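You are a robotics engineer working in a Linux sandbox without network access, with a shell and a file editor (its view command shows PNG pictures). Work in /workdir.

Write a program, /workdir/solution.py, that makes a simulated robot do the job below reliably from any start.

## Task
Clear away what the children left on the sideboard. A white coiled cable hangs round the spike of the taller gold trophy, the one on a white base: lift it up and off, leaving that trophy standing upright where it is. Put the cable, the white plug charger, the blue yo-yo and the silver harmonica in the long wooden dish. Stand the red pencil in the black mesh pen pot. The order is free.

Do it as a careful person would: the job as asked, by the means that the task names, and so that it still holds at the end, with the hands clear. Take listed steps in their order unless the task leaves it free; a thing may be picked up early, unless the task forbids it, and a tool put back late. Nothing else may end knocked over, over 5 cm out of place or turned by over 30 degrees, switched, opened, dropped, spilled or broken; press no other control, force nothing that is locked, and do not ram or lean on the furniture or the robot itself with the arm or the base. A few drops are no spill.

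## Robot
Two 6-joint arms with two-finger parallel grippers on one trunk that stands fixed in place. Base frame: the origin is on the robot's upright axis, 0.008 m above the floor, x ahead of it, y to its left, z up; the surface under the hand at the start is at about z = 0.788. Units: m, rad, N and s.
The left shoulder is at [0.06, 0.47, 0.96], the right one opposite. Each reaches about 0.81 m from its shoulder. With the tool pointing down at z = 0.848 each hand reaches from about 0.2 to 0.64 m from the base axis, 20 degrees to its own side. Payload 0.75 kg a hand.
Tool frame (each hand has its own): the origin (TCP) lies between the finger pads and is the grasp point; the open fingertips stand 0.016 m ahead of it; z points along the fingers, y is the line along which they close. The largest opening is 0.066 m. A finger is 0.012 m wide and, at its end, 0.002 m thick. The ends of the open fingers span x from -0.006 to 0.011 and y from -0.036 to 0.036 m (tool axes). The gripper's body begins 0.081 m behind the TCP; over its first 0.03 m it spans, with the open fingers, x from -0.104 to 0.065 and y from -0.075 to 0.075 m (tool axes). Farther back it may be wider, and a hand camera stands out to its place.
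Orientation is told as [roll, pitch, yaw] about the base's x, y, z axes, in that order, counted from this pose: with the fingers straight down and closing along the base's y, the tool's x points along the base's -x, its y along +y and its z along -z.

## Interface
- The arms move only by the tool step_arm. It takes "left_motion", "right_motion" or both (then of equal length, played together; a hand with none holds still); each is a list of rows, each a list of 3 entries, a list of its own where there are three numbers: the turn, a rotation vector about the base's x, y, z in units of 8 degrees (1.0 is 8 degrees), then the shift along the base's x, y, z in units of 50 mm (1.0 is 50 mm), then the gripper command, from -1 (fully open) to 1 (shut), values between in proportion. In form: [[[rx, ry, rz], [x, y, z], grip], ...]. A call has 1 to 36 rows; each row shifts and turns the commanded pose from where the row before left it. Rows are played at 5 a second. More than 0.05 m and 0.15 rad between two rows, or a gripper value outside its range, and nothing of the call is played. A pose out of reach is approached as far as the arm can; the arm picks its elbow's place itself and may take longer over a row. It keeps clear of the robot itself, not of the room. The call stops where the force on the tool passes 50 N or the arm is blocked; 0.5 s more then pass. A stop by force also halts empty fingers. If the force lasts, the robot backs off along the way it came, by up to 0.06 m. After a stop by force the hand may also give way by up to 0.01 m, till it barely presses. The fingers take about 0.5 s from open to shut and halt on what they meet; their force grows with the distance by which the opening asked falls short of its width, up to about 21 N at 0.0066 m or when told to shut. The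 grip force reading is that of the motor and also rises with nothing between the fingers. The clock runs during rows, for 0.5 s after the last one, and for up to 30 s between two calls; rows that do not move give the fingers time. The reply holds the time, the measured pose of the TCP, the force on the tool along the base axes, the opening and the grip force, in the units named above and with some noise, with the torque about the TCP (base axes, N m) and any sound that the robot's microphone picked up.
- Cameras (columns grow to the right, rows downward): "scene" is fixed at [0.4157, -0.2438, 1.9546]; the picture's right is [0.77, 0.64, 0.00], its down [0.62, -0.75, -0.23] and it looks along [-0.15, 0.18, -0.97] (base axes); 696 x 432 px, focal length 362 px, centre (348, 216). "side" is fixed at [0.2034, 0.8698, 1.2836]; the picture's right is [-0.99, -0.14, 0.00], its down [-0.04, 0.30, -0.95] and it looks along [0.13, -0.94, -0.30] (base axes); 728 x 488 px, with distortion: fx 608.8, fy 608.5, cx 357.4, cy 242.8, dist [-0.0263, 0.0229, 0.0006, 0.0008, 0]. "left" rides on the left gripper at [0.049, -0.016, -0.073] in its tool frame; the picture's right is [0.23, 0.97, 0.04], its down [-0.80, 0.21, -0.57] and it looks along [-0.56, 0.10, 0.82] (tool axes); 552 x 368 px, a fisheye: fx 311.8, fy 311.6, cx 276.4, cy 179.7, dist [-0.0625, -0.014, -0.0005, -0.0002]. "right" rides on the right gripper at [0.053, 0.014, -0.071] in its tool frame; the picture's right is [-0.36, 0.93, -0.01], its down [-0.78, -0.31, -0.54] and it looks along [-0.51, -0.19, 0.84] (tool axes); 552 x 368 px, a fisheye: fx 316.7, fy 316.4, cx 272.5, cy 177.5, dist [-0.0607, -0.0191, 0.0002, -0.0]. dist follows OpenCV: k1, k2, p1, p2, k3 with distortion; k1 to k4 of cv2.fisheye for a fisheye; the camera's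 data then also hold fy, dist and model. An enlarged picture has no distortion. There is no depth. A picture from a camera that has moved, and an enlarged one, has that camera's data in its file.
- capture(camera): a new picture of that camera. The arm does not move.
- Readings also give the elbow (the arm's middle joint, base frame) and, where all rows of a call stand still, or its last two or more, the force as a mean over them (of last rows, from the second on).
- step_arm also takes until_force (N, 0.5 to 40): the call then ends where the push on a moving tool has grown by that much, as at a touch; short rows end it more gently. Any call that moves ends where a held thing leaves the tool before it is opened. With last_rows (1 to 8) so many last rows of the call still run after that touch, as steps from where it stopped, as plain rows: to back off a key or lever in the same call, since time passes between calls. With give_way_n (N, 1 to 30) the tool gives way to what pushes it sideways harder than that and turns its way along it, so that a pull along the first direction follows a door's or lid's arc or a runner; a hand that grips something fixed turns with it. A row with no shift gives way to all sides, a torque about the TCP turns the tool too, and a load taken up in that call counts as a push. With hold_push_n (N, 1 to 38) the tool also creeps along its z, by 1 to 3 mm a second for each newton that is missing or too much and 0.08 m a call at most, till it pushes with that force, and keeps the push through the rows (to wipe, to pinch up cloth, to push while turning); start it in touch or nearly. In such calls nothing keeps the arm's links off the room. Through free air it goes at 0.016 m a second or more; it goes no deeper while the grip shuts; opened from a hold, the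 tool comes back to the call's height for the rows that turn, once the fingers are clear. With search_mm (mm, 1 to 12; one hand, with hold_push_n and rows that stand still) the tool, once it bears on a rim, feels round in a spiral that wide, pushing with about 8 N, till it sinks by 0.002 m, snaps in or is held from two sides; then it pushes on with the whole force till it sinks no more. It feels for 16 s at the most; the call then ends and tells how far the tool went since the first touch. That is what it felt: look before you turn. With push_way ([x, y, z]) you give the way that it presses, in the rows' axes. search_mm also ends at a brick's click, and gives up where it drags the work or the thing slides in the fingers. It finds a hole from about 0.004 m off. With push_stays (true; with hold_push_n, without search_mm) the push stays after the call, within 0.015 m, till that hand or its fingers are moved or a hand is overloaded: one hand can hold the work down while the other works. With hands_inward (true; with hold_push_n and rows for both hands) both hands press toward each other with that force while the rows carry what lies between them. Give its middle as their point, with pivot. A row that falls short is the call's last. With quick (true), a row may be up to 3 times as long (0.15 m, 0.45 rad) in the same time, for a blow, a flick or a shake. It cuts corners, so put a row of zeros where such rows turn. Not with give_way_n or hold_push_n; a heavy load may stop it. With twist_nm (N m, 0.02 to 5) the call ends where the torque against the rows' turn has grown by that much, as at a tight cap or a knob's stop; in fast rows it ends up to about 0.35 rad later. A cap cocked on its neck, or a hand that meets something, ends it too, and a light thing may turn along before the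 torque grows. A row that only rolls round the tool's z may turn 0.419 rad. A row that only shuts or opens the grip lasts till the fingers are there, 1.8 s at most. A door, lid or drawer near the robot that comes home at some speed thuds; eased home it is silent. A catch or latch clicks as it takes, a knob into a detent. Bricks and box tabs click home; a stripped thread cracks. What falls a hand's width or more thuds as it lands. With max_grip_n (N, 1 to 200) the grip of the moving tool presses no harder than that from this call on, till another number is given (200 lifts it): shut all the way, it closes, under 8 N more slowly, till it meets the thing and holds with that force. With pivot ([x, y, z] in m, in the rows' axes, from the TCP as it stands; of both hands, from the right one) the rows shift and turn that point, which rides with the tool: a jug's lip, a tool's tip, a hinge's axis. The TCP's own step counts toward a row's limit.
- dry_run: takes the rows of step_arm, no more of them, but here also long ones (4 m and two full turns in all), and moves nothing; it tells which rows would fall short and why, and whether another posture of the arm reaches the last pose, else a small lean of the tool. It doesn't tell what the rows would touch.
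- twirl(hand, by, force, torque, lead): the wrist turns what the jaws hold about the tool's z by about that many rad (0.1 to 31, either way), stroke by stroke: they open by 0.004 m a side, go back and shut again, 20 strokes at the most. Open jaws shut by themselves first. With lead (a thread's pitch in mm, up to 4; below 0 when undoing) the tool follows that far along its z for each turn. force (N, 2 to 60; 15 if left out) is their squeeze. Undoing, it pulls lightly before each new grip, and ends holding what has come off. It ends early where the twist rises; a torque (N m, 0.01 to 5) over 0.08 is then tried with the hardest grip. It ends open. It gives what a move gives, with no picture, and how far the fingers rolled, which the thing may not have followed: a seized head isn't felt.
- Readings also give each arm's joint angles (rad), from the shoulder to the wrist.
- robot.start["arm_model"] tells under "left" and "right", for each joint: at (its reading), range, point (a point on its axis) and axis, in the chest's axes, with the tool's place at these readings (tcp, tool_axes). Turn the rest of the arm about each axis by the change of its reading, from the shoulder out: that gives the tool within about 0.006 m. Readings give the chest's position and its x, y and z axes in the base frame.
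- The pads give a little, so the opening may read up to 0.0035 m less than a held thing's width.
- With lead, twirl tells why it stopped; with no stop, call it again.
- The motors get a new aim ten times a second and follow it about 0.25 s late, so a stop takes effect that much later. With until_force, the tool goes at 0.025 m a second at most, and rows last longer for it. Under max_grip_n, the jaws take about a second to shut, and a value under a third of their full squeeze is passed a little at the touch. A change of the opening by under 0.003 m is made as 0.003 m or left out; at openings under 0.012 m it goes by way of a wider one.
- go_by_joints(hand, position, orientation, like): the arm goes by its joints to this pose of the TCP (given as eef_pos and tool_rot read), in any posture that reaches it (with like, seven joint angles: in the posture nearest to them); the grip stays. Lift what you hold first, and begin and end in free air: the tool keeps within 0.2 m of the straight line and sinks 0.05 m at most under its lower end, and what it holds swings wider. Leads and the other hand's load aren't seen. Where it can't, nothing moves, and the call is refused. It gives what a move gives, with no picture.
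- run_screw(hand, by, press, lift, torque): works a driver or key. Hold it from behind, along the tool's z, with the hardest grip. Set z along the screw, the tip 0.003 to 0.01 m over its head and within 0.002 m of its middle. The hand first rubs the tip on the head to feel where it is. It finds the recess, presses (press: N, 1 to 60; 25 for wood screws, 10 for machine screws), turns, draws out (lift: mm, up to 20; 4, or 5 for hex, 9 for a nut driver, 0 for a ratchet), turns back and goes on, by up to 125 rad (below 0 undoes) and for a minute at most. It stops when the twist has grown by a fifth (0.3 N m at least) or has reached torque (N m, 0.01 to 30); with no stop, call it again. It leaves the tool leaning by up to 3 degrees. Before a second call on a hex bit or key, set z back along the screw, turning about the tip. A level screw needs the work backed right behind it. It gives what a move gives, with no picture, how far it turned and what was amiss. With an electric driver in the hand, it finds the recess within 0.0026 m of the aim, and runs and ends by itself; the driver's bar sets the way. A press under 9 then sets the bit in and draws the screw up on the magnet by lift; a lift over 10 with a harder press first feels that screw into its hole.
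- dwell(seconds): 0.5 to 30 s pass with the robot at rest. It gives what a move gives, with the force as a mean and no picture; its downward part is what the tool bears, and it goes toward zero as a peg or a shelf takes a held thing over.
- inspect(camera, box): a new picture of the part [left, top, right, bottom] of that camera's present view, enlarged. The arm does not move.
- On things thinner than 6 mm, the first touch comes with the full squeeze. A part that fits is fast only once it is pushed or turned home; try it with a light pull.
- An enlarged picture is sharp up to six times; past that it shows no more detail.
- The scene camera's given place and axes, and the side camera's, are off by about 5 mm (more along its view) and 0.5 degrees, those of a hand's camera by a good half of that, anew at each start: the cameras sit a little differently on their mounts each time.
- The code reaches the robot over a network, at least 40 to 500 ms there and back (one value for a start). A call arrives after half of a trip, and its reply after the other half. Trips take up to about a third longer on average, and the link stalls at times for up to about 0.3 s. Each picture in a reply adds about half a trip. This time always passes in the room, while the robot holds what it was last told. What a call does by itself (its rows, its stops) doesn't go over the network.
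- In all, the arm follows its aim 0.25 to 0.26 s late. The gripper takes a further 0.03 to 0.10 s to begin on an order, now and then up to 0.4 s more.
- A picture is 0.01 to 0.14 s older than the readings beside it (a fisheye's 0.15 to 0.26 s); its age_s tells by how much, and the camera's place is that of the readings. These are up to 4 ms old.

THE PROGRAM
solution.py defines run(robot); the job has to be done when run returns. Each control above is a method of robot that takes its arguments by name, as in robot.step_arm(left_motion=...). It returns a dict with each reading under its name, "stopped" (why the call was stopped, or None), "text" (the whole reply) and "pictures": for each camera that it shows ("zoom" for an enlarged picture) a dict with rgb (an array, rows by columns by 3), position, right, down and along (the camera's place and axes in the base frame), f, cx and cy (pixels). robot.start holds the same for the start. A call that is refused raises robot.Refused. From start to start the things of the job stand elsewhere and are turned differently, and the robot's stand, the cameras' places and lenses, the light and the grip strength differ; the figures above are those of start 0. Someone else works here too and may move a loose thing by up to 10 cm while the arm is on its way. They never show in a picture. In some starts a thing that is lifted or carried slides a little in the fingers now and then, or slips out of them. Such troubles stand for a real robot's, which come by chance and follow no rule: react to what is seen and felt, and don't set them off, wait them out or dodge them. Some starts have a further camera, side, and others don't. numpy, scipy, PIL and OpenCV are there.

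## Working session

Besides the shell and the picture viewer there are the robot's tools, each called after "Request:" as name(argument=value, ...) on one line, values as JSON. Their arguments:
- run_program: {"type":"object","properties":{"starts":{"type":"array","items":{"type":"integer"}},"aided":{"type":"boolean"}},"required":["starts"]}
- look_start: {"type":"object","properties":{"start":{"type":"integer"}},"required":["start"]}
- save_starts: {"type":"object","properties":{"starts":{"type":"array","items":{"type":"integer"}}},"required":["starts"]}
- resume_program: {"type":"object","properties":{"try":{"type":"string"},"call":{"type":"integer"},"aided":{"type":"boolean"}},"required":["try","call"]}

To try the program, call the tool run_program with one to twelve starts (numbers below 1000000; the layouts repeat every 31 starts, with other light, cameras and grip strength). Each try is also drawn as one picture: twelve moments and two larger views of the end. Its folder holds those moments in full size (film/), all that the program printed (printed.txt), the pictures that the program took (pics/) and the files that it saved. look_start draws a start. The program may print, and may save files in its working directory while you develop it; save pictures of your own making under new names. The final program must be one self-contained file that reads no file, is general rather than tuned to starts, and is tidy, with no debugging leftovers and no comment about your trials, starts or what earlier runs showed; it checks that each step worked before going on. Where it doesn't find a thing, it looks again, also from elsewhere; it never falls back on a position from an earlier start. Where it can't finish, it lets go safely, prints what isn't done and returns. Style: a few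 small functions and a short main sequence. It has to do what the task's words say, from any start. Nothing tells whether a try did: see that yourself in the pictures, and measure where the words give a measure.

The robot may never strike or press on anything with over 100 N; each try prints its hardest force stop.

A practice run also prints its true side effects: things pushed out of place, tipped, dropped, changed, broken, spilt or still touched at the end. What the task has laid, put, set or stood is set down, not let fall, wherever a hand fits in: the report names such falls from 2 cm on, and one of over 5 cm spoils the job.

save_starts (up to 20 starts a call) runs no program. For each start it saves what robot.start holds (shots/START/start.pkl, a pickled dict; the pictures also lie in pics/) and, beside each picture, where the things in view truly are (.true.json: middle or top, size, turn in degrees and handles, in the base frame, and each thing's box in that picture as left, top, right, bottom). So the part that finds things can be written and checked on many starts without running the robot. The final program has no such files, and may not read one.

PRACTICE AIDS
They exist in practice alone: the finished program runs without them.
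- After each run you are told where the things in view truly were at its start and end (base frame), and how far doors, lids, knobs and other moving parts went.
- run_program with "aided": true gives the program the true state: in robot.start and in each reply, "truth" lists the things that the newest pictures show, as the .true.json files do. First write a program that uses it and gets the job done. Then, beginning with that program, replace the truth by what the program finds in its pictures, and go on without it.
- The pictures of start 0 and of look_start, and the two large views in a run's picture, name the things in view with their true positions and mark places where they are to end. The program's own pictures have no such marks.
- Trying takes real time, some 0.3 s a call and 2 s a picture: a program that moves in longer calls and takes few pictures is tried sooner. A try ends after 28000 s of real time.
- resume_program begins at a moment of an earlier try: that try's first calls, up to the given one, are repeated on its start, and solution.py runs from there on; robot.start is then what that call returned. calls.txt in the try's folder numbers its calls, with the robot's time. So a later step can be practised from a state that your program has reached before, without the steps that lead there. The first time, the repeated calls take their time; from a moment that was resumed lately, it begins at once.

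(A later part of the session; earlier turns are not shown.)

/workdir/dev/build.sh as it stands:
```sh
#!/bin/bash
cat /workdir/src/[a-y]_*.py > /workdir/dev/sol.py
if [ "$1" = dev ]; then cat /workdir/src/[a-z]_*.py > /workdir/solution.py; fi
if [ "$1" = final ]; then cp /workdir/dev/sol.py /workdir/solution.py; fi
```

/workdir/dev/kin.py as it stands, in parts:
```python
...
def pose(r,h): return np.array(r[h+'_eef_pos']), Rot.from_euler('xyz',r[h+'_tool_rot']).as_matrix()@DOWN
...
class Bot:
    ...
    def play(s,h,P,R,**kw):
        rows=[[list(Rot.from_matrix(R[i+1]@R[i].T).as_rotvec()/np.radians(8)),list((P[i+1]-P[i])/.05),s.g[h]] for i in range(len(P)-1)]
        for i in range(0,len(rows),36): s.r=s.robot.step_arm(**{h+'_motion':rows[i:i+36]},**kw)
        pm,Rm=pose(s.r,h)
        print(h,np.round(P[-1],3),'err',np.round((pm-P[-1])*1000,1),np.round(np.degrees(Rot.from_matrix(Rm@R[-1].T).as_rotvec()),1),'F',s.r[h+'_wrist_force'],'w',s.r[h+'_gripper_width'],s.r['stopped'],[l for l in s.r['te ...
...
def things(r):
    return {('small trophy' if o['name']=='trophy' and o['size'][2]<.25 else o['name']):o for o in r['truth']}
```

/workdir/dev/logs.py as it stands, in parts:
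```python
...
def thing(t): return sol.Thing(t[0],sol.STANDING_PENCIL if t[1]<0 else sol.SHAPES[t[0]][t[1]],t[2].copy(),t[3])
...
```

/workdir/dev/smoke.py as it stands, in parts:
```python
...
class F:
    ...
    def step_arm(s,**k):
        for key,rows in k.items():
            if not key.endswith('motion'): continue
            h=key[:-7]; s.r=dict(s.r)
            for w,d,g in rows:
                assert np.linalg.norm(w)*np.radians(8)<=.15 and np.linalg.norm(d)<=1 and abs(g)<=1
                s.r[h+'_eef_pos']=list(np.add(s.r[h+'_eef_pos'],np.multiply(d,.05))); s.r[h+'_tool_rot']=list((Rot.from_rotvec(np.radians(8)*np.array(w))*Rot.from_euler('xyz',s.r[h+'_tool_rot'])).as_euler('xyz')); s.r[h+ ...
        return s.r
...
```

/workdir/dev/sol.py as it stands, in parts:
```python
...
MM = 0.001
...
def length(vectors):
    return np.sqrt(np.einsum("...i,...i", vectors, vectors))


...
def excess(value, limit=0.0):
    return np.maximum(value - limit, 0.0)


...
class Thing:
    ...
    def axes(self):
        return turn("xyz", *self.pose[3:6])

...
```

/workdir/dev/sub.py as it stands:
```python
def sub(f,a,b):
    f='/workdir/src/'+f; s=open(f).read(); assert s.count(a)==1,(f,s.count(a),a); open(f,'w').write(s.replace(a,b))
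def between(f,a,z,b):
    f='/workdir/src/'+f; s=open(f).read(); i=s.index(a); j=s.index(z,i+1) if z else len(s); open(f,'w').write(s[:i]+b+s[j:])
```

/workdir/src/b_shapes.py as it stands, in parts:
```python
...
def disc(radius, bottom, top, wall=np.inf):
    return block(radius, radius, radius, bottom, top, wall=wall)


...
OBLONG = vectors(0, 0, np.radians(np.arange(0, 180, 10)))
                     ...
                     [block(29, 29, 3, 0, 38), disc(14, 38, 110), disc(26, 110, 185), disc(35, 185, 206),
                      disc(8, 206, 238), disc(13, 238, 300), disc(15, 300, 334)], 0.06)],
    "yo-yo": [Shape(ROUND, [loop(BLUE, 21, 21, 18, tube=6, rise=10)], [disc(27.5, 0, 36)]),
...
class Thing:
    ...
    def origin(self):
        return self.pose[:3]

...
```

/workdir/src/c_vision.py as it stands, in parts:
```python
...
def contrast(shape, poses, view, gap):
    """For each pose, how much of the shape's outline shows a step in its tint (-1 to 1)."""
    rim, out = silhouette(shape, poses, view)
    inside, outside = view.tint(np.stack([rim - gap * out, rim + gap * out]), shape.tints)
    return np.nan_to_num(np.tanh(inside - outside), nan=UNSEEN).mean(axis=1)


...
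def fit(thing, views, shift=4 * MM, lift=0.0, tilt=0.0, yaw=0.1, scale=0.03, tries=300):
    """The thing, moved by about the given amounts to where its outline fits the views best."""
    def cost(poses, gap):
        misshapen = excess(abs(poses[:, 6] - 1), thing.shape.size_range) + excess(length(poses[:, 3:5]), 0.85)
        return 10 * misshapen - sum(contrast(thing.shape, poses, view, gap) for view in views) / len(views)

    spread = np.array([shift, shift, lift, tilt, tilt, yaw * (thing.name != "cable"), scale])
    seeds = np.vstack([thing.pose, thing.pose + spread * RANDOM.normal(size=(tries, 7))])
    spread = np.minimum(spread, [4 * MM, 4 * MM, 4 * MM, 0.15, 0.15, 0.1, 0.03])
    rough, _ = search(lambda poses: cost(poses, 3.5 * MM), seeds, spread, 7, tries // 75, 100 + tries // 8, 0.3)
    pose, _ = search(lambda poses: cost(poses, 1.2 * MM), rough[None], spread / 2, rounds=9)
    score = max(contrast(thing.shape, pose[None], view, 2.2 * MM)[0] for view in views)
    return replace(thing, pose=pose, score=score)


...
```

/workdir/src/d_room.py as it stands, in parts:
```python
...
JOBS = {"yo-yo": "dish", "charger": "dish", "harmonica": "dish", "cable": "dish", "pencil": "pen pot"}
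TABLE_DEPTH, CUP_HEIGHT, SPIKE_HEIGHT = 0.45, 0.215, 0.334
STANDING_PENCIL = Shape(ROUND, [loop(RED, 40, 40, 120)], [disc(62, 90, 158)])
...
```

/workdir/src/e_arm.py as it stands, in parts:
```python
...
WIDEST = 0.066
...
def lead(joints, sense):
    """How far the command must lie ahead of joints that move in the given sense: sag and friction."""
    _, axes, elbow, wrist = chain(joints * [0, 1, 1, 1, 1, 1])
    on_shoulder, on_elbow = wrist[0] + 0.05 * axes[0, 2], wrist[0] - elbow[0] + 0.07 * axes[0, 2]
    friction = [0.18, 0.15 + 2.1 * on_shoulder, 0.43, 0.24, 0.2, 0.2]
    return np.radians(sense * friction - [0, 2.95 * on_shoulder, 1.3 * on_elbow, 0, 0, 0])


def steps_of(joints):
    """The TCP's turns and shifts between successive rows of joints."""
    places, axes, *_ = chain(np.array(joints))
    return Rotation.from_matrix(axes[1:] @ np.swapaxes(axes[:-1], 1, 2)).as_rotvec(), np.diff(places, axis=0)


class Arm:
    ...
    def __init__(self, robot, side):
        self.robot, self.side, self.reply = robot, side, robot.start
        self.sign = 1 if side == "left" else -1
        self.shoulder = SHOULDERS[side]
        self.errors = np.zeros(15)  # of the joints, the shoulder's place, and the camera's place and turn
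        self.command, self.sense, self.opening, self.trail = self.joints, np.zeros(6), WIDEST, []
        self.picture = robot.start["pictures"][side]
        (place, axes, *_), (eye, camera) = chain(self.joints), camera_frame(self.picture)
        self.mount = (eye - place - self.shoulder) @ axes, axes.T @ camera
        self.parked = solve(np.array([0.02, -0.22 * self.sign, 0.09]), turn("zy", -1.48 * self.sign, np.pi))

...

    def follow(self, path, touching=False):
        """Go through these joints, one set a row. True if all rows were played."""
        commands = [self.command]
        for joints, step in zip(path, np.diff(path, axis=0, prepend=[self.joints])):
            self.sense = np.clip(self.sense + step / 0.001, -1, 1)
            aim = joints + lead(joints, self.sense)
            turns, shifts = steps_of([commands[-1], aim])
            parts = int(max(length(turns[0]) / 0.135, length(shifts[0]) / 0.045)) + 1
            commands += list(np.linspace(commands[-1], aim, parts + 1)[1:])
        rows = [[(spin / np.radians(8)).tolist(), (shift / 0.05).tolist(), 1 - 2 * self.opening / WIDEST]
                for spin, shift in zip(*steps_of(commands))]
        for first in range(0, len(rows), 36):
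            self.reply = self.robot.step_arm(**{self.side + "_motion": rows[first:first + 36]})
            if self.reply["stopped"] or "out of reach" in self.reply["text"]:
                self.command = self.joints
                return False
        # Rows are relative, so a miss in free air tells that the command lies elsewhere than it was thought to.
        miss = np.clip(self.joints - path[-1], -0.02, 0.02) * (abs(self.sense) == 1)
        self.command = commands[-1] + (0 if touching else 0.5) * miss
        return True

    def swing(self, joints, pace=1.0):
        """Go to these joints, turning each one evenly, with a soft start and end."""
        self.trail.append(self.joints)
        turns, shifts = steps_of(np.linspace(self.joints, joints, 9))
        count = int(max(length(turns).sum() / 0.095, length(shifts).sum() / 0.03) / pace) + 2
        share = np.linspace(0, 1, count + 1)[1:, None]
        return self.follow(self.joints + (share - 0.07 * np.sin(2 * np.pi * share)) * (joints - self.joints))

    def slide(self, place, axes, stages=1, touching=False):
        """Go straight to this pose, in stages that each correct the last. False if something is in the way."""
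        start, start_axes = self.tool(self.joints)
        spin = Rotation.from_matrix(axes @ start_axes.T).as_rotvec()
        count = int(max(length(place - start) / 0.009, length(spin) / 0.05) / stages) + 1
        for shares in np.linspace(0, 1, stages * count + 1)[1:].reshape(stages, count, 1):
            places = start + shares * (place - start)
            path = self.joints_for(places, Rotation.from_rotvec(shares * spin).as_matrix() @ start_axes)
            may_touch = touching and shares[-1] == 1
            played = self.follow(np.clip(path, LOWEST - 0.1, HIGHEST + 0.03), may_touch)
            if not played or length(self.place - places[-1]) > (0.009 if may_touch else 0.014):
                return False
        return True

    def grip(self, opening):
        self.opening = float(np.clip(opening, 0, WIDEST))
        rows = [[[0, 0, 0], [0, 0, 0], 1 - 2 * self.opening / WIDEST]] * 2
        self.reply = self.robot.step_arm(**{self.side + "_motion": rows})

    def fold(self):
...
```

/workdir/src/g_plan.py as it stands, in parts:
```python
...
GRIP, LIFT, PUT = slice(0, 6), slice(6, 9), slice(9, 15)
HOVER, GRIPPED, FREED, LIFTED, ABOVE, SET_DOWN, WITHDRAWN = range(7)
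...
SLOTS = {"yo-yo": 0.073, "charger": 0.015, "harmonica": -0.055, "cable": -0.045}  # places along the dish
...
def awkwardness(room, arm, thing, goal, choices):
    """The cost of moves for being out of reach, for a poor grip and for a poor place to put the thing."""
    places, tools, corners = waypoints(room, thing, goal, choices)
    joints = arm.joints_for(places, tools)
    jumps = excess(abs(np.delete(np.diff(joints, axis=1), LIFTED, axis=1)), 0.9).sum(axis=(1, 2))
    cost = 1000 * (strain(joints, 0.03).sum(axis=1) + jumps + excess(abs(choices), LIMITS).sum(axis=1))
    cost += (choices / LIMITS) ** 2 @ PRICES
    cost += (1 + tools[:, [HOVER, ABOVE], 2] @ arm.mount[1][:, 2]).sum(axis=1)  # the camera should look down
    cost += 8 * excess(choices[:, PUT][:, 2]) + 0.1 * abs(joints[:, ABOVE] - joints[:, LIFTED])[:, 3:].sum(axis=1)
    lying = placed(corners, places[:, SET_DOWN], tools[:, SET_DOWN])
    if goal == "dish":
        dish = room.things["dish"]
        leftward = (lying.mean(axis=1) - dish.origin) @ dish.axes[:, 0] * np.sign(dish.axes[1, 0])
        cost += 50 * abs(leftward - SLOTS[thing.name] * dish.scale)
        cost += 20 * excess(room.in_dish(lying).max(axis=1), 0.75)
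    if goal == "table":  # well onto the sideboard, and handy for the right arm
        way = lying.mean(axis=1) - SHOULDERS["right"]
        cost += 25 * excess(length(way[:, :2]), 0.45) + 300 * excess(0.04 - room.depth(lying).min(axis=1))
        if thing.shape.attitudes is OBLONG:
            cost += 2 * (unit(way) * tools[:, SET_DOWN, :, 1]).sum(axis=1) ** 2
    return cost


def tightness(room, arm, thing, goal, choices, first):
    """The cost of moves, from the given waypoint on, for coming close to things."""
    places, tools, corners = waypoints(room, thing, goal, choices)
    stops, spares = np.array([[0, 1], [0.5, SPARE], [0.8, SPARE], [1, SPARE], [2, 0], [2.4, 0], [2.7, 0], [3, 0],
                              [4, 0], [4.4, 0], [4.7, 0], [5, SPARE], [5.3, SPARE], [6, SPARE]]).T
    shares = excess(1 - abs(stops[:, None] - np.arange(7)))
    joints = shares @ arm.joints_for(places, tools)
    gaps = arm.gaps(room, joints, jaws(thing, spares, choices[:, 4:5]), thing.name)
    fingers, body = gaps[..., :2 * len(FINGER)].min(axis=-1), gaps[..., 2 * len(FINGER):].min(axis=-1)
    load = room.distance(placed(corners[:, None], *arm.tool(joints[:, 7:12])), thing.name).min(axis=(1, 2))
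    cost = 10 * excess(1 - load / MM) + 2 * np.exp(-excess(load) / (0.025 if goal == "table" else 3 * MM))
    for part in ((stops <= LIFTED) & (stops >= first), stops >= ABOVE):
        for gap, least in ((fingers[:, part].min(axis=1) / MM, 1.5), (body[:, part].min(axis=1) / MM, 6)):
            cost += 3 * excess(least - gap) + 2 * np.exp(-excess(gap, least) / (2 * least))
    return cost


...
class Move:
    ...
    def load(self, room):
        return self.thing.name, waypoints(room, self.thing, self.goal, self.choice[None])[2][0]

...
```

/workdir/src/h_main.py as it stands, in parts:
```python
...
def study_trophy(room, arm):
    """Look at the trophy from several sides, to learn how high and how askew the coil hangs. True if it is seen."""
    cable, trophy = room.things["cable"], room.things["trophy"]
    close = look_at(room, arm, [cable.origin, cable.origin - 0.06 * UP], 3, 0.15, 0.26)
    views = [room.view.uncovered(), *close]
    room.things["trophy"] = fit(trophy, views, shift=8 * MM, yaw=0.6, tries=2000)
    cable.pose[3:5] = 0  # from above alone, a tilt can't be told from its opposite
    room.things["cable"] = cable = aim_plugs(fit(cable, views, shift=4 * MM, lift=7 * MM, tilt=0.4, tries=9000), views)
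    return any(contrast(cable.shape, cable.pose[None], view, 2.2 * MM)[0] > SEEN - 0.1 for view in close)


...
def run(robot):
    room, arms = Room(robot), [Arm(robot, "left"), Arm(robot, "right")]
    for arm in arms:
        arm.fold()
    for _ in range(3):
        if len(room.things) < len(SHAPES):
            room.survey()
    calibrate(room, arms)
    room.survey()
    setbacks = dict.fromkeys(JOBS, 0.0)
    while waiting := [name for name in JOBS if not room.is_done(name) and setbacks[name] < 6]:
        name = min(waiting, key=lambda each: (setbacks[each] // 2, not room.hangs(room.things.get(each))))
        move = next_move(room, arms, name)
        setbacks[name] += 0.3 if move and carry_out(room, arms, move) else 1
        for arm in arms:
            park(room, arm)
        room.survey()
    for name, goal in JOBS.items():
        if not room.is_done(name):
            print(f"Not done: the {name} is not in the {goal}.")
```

```bash
cd /workdir/dev && cat > e20.py <<'E'
from sub import *
sub('c_vision.py','''    spread = np.array([shift, shift, lift, tilt, tilt, yaw * (thing.name != "cable"), scale])
''','''    has_sides = thing.shape.attitudes is OBLONG or thing.name == "trophy"
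    spread = np.array([shift, shift, lift, tilt, tilt, yaw * has_sides, scale])
''')
between('e_arm.py','    def follow(','    def swing(','''    def play(self, steps):
        """Send rows of turns and shifts. True if all of them were played."""
        rows = [[(spin / np.radians(8)).tolist(), (shift / 0.05).tolist(), 1 - 2 * self.opening / WIDEST]
                for spin, shift in steps]
        for first in range(0, len(rows), 36):
            try:
                self.reply = self.robot.step_arm(**{self.side + "_motion": rows[first:first + 36]})
            except self.robot.Refused:
                return False
            if self.reply["stopped"] or "out of reach" in self.reply["text"]:
                return False
        return True

    def follow(self, path, touching=False):
        """Go through these joints, one set a row. True if nothing stopped the arm."""
        commands = [self.command]
        for joints, step in zip(path, np.diff(path, axis=0, prepend=[self.joints])):
            self.sense = np.clip(self.sense + step / 0.001, -1, 1)
            aim = joints + lead(joints, self.sense)
            turns, shifts = steps_of(np.linspace(commands[-1], aim, 9))
            parts = int(8 * max(length(turns).max() / 0.135, length(shifts).max() / 0.045)) + 1
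            commands += list(np.linspace(commands[-1], aim, parts + 1)[1:])
        if not self.play(zip(*steps_of(commands))):
            self.command = self.joints + lead(self.joints, 0)
            return False
        # Rows are relative, so a miss in free air tells that the command lies elsewhere than it was thought to.
        self.command = commands[-1] + (0 if touching else 0.4) * (self.joints - path[-1])
        return True

''')
sub('e_arm.py','''        rows = [[[0, 0, 0], [0, 0, 0], 1 - 2 * self.opening / WIDEST]] * 2
        self.reply = self.robot.step_arm(**{self.side + "_motion": rows})
''','''        self.play(np.zeros((2, 2, 3)))
''')
sub('e_arm.py','''        self.command, self.sense, self.opening, self.trail = self.joints, np.zeros(6), WIDEST, []
''','''        self.command, self.sense = self.joints + lead(self.joints, 0), np.zeros(6)
        self.opening, self.trail = WIDEST, []
''')
sub('e_arm.py','friction = [0.18, 0.15 + 2.1 * on_shoulder, 0.43, 0.24, 0.2, 0.2]','friction = np.array([0.18, 0.15 + 2.1 * on_shoulder, 0.43, 0.24, 0.2, 0.2])')
sub('e_arm.py','''            may_touch = touching''','''            path = np.unwrap([self.joints, *path], axis=0)[1:]
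            may_touch = touching''')
sub('d_room.py','0.45, 0.215, 0.334','0.45, 0.216, 0.346')
sub('b_shapes.py','disc(15, 300, 334)','disc(15, 300, 346)')
sub('h_main.py','''    room.things["trophy"] = fit(trophy, views, shift=8 * MM, yaw=0.6, tries=2000)
''','')
sub('h_main.py','''    return any(contrast(cable''','''    trophy.pose[6] = np.clip((cable.origin[2] - room.table) / CUP_HEIGHT, 0.94, 1.06)  # the coil rests on the cup
    room.things["trophy"] = fit(trophy, views, shift=8 * MM, yaw=0.6, scale=0, tries=2000)
    return any(contrast(cable''')
sub('g_plan.py','''    cost += 8 * excess(choices[:, PUT][:, 2]) + 0.1''','''    cost += (excess(0.85 - joints[:, [GRIPPED, SET_DOWN], 2]) ** 2).sum(axis=1) / 0.09  # a straight arm is unsteady
    cost += (8 if thing.name == "cable" else 20) * excess(choices[:, PUT][:, 2])
    cost += 0.1''')
sub('g_plan.py','''    cost = 10 * excess(1 - load / MM) + 2 * np.exp(-excess(load) / (0.025 if goal == "table" else 3 * MM))
''','''    cost = 10 * excess(1 - load.min(axis=1) / MM) + 2 * np.exp(-excess(load.min(axis=1)) / (3 * MM))
    cost += 12 * excess(1 - load[:, -1] / 0.04) ** 2 * (goal == "table")
''')
sub('g_plan.py','thing.name).min(axis=(1, 2))','thing.name).min(axis=2)')
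sub('h_main.py','setbacks[name] < 6','setbacks[name] < 8')
E
python3 e20.py && ./build.sh dev && cat t11.py both.sh && python3 smoke.py 2>&1 | tail -5
```

```text
from t7 import *
R=pickle.load(open('/tmp/rooms.pkl','rb'))
EX={}
def get(s):
    room,th=R[s]; room.things={n:sol.Thing(n,sol.SHAPES[n][k],p.copy()) for n,(k,p) in th.items()}
    class B: start=load(s)
    return room,[sol.Arm(B,'left'),sol.Arm(B,'right')]
if __name__=='__main__':
  for s in map(int,sys.argv[1:]):
    room,arms=get(s); t0=time.time(); line=''
    for n in ['cable',*sol.JOBS]:
        for k in range(2):
            ms=[sol.plan(room,a,room.things[n],sol.JOBS[n]) for a in arms]; m=min(ms,key=lambda m:m.cost)
            hang=room.hangs(room.things[n])
            if (m.cost>10 or hang) and k==0: ms+=[sol.plan(room,a,room.things[n],'table') for a in arms]; m=min(ms[2:],key=lambda m:m.cost)
            line+=' |%s '%n[:3]+' '.join('%.0f'%x.cost for x in ms)
            room.things[n]=m.result(room); EX[n]=round(max(m.choice[11],0)*35)
            if m.goal!='table' or hang: break
    d=room.things['dish']; print('   ',[(n[:3],((room.things[n].origin-d.origin)@d.axes*1e3)[:2].round().tolist(),round(np.degrees(room.things[n].pose[5]-d.pose[5])%360),EX[n]) for n in list(sol.JOBS)[:4]]); print(s,line,'%.0fs'%(time.time()-t0),flush=True)
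#!/bin/bash
export OMP_NUM_THREADS=1; python $1 0 1 2 3 6 8 > /tmp/a.txt 2>&1 & python $1 9 11 13 14 18 28 > /tmp/b.txt 2>&1; wait; cat /tmp/a.txt /tmp/b.txt
[104 0.0] look_for None cpu 0.6
[104 0.0] plan left yo-yo dish 4510.7 cpu 0.6
[104 0.0] plan right yo-yo dish 2.4 cpu 2.2
[104 0.0] MOVE right yo-yo dish 2.4 [0.67, -0.02, 0.28, 0.13, 0.02, -0.14, 0.01, -0.06, -0.12, 0.61, 0.01, -0.56, -0.02, 0.05, -0.13]
[105 0
```

```bash
cd /workdir/dev && ls /tmp/rooms.pkl && ./both.sh t11.py
```

```text
/tmp/rooms.pkl
    [('yo-', [67.0, -0.0], 267, 0), ('cha', [1.0, -13.0], 45, 0), ('har', [-50.0, 2.0], 218, 0), ('cab', [-17.0, 4.0], 164, 11)]
0  |cab 31 3695 8 3631 |yo- 23 1 |cha 32 4 |har 928 1 |cab 444 5 |pen 1354 2 24s
    [('yo-', [75.0, 17.0], 214, 3), ('cha', [10.0, 0.0], 63, 0), ('har', [-56.0, 2.0], 217, 0), ('cab', [-72.0, 15.0], 341, 13)]
1  |cab 18 7623 4 6975 |yo- 10 1525 |cha 16 92 4 78 |cha 18 2 |har 22 1 |cab 18 5 |pen 2 2 36s
    [('yo-', [70.0, 1.0], 284, 0), ('cha', [4.0, 5.0], 43, 0), ('har', [-55.0, 4.0], 39, 0), ('cab', [-20.0, -16.0], 141, 17)]
2  |cab 19 3364 10 3055 |yo- 8 1 |cha 21 1 |har 26 2 |cab 16 6 |pen 5 2 34s
    [('yo-', [77.0, 2.0], 158, 0), ('cha', [-1.0, 2.0], 357, 0), ('har', [-61.0, -12.0], 328, 0), ('cab', [-78.0, 8.0], 7, 10)]
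3  |cab 11 1127 11 1296 |yo- 6 1 |cha 52 12 13 15 |cha 21 1 |har 17 2 |cab 13 5 |pen 3 3 47s
    [('yo-', [71.0, 13.0], 338, 0), ('cha', [-1.0, -5.0], 99, 0), ('har', [-55.0, 1.0], 52, 0), ('cab', [-72.0, -11.0], 352, 4)]
6  |cab 11 9039 5 8839 |yo- 5 5 |cha 14 10 5 13 |cha 15 3 |har 1788 2 |cab 16 4 |pen 1417 3 41s
    [('yo-', [73.0, -3.0], 186, 0), ('cha', [14.0, 4.0], 274, 0), ('har', [-56.0, 1.0], 44, 0), ('cab', [-17.0, -3.0], 159, 11)]
8  |cab 14 6 5 6 |yo- 6 2 |cha 24 10 |har 17 1 |cab 12 5 |pen 10 3 42s
    [('yo-', [73.0, 12.0], 237, 0), ('cha', [5.0, -3.0], 119, 0), ('har', [-54.0, -5.0], 140, 0), ('cab', [-34.0, -20.0], 141, 11)]
9  |cab 2843 6598 9 6936 |yo- 1708 2 |cha 975 747 4 742 |cha 1806 2 |har 1486 2 |cab 1911 7 |pen 6 4 22s
    [('yo-', [80.0, 15.0], 255, 0), ('cha', [16.0, 0.0], 106, 0), ('har', [-59.0, -2.0], 111, 0), ('cab', [-69.0, -15.0], 44, 18)]
11  |cab 19 6881 6 6048 |yo- 13 4 |cha 21 127 4 123 |cha 21 2 |har 26 2 |cab 47 6 |pen 2 5 39s
    [('yo-', [73.0, 6.0], 210, 0), ('cha', [6.0, -10.0], 97, 0), ('har', [-56.0, 3.0], 41, 0), ('cab', [-73.0, 15.0], 346, 15)]
13  |cab 2793 1784 6 1243 |yo- 2193 4 |cha 2419 3 |har 2783 1 |cab 2500 6 |pen 1885 2 19s
    [('yo-', [79.0, 11.0], 231, 0), ('cha', [9.0, 14.0], 300, 0), ('har', [-60.0, 2.0], 53, 0), ('cab', [-70.0, 5.0], 322, 14)]
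14  |cab 1955 8930 5 8675 |yo- 1408 186 4 208 |yo- 1430 2 |cha 1448 4 |har 4700 2 |cab 1498 5 |pen 3959 2 26s
    [('yo-', [69.0, 10.0], 222, 0), ('cha', [-1.0, -11.0], 17, 0), ('har', [-51.0, 5.0], 37, 0), ('cab', [-19.0, -8.0], 146, 17)]
18  |cab 1352 276 9 471 |yo- 59 3 |cha 64 3 |har 487 2 |cab 1254 6 |pen 1343 2 25s
    [('yo-', [71.0, -1.0], 241, 0), ('cha', [11.0, -7.0], 175, 0), ('har', [-53.0, 12.0], 28, 0), ('cab', [-22.0, 5.0], 196, 9)]
28  |cab 14 492 11 19 |yo- 4 1 |cha 14 5 |har 23 1 |cab 13 7 |pen 2945 3 35s
```

```bash
cd /workdir/dev && cat indish.py && python3 indish.py 008 && python3 indish.py 009
```

```text
from logs import *
for run in [r for p in sys.argv[1:] for r in runs(p)]:
    log=getlog(run); T=truth_at(log,len(log)); SN=snaps(run); room,_=restore(log,SN[-1],False); d=T[N['dish']]; A=room.things['dish'].axes; z=d['foot_top_z'][0]
    line='%-8s dish %s sc %.2f'%(run[4:],(np.array(d['size'])*1e3).round(),room.things['dish'].scale)
    for n in list(sol.JOBS)[:4]:
        o=T[N[n]]; line+=' |%s %s z %.0f %s'%(n[:3],((np.array(o['centre'])-d['centre'])@A*1e3)[:2].round(),(o['centre'][2]-z)*1e3,((np.array(o.get('foot_top_z',[]))-z)*1e3).round())
    print(line)
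start0   dish [277. 126.  44.] sc 0.93 |yo- [149. 244.] z 18 [ 0. 35.] |cha [-50.   2.] z 26 [12. 41.] |har [45. -7.] z 20 [ 9. 31.] |cab [-10. -17.] z 27 []
start1   dish [304. 138.  48.] sc 1.02 |yo- [72.  3.] z 26 [ 9. 43.] |cha [16. 10.] z 22 [ 9. 35.] |har [-54.   7.] z 19 [ 9. 30.] |cab [473. 324.] z 203 [176. 231.]
start2   dish [285. 129.  45.] sc 0.96 |yo- [63. 11.] z 28 [ 8. 47.] |cha [-49. -17.] z 44 [21. 67.] |har [3. 3.] z 19 [ 8. 29.] |cab [-51.   7.] z 31 [ 4. 59.]
start3   dish [310. 141.  49.] sc 1.04 |yo- [66. 25.] z 37 [ 1. 73.] |cha [104.  10.] z 44 [ 7. 80.] |har [43.  2.] z 20 [10. 30.] |cab [-38.   1.] z 24 []
start6   dish [290. 132.  46.] sc 0.97 |yo- [-61.   1.] z 25 [ 8. 42.] |cha [4. 3.] z 21 [ 8. 34.] |har [-83. 154.] z 10 [ 0. 20.] |cab [457. 149.] z 217 []
start9   dish [293. 133.  47.] sc 0.98 |yo- [68. 11.] z 27 [ 8. 45.] |cha [-4.  1.] z 20 [ 8. 33.] |har [-56.   7.] z 27 [ 8. 46.] |cab [-51.  13.] z 44 []
start4   dish [303. 137.  48.] sc 1.01 |yo- [76.  2.] z 28 [ 9. 47.] |cha [279. -88.] z 11 [ 0. 22.] |har [-57.   5.] z 19 [ 9. 30.] |cab [-27.   3.] z 31 []
start5   dish [302. 137.  48.] sc 1.01 |yo- [75.  7.] z 28 [ 9. 47.] |cha [14.  3.] z 21 [ 9. 33.] |har [-55.  -5.] z 20 [ 9. 31.] |cab [-42.  11.] z 39 [30. 47.]
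start7   dish [305. 138.  49.] sc 1.02 |yo- [80.  2.] z 29 [ 9. 48.] |cha [10.  7.] z 21 [ 9. 32.] |har [-54.  11.] z 20 [ 9. 30.] |cab [-63. -10.] z 32 []
start10  dish [297. 135.  47.] sc 0.99 |yo- [76.  3.] z 26 [ 9. 43.] |cha [17. 10.] z 22 [ 9. 34.] |har [-46.   3.] z 19 [ 9. 29.] |cab [-59.   1.] z 36 [29. 43.]
start11  dish [319. 145.  51.] sc 1.07 |yo- [69. 13.] z 27 [10. 44.] |cha [0. 2.] z 21 [10. 32.] |har [-54.  -1.] z 34 [16. 52.] |cab [-71.  -4.] z 54 [31. 77.]
start12  dish [302. 137.  48.] sc 1.01 |yo- [74. -1.] z 28 [ 9. 47.] |cha [13. 15.] z 22 [ 9. 34.] |har [-52.  -3.] z 19 [ 9. 30.] |cab [-58.   8.] z 37 []
start13  dish [305. 138.  49.] sc 1.02 |yo- [339. 431.] z 18 [ 0. 36.] |cha [248. 131.] z 13 [ 0. 26.] |har [ 56. 302.] z 10 [ 0. 20.] |cab [ 43. 210.] z 6 []
start14  dish [323. 147.  51.] sc 1.08 |yo- [78.  3.] z 26 [ 9. 43.] |cha [15. -8.] z 21 [ 9. 33.] |har [-58.   5.] z 20 [ 9. 30.] |cab [-58.   3.] z 38 [26. 51.]
```

```bash
cd /workdir/dev && cat > e21.py <<'E'
from sub import *
between('g_plan.py','''        leftward = (lying''','''        cost += 20 * excess(room.in_dish''','''        along, across, _ = np.moveaxis((lying - dish.origin) @ dish.axes * np.sign(dish.axes[1, 0]), -1, 0)
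        cost += 50 * abs(along.mean(axis=1) - SLOTS[thing.name] * dish.scale) + 300 * excess(np.ptp(across, axis=1), 0.09)
''')
E
python3 e21.py && ./build.sh dev && python3 t11.py 11
```

```text
    [('yo-', [80.0, 17.0], 219, 0), ('cha', [17.0, 0.0], 111, 0), ('har', [-58.0, -5.0], 151, 0), ('cab', [-30.0, 18.0], 187, 12)]
11  |cab 44 6432 6 6375 |yo- 12 4 |cha 26 124 4 124 |cha 21 2 |har 30 2 |cab 21 7 |pen 2 5 45s
```

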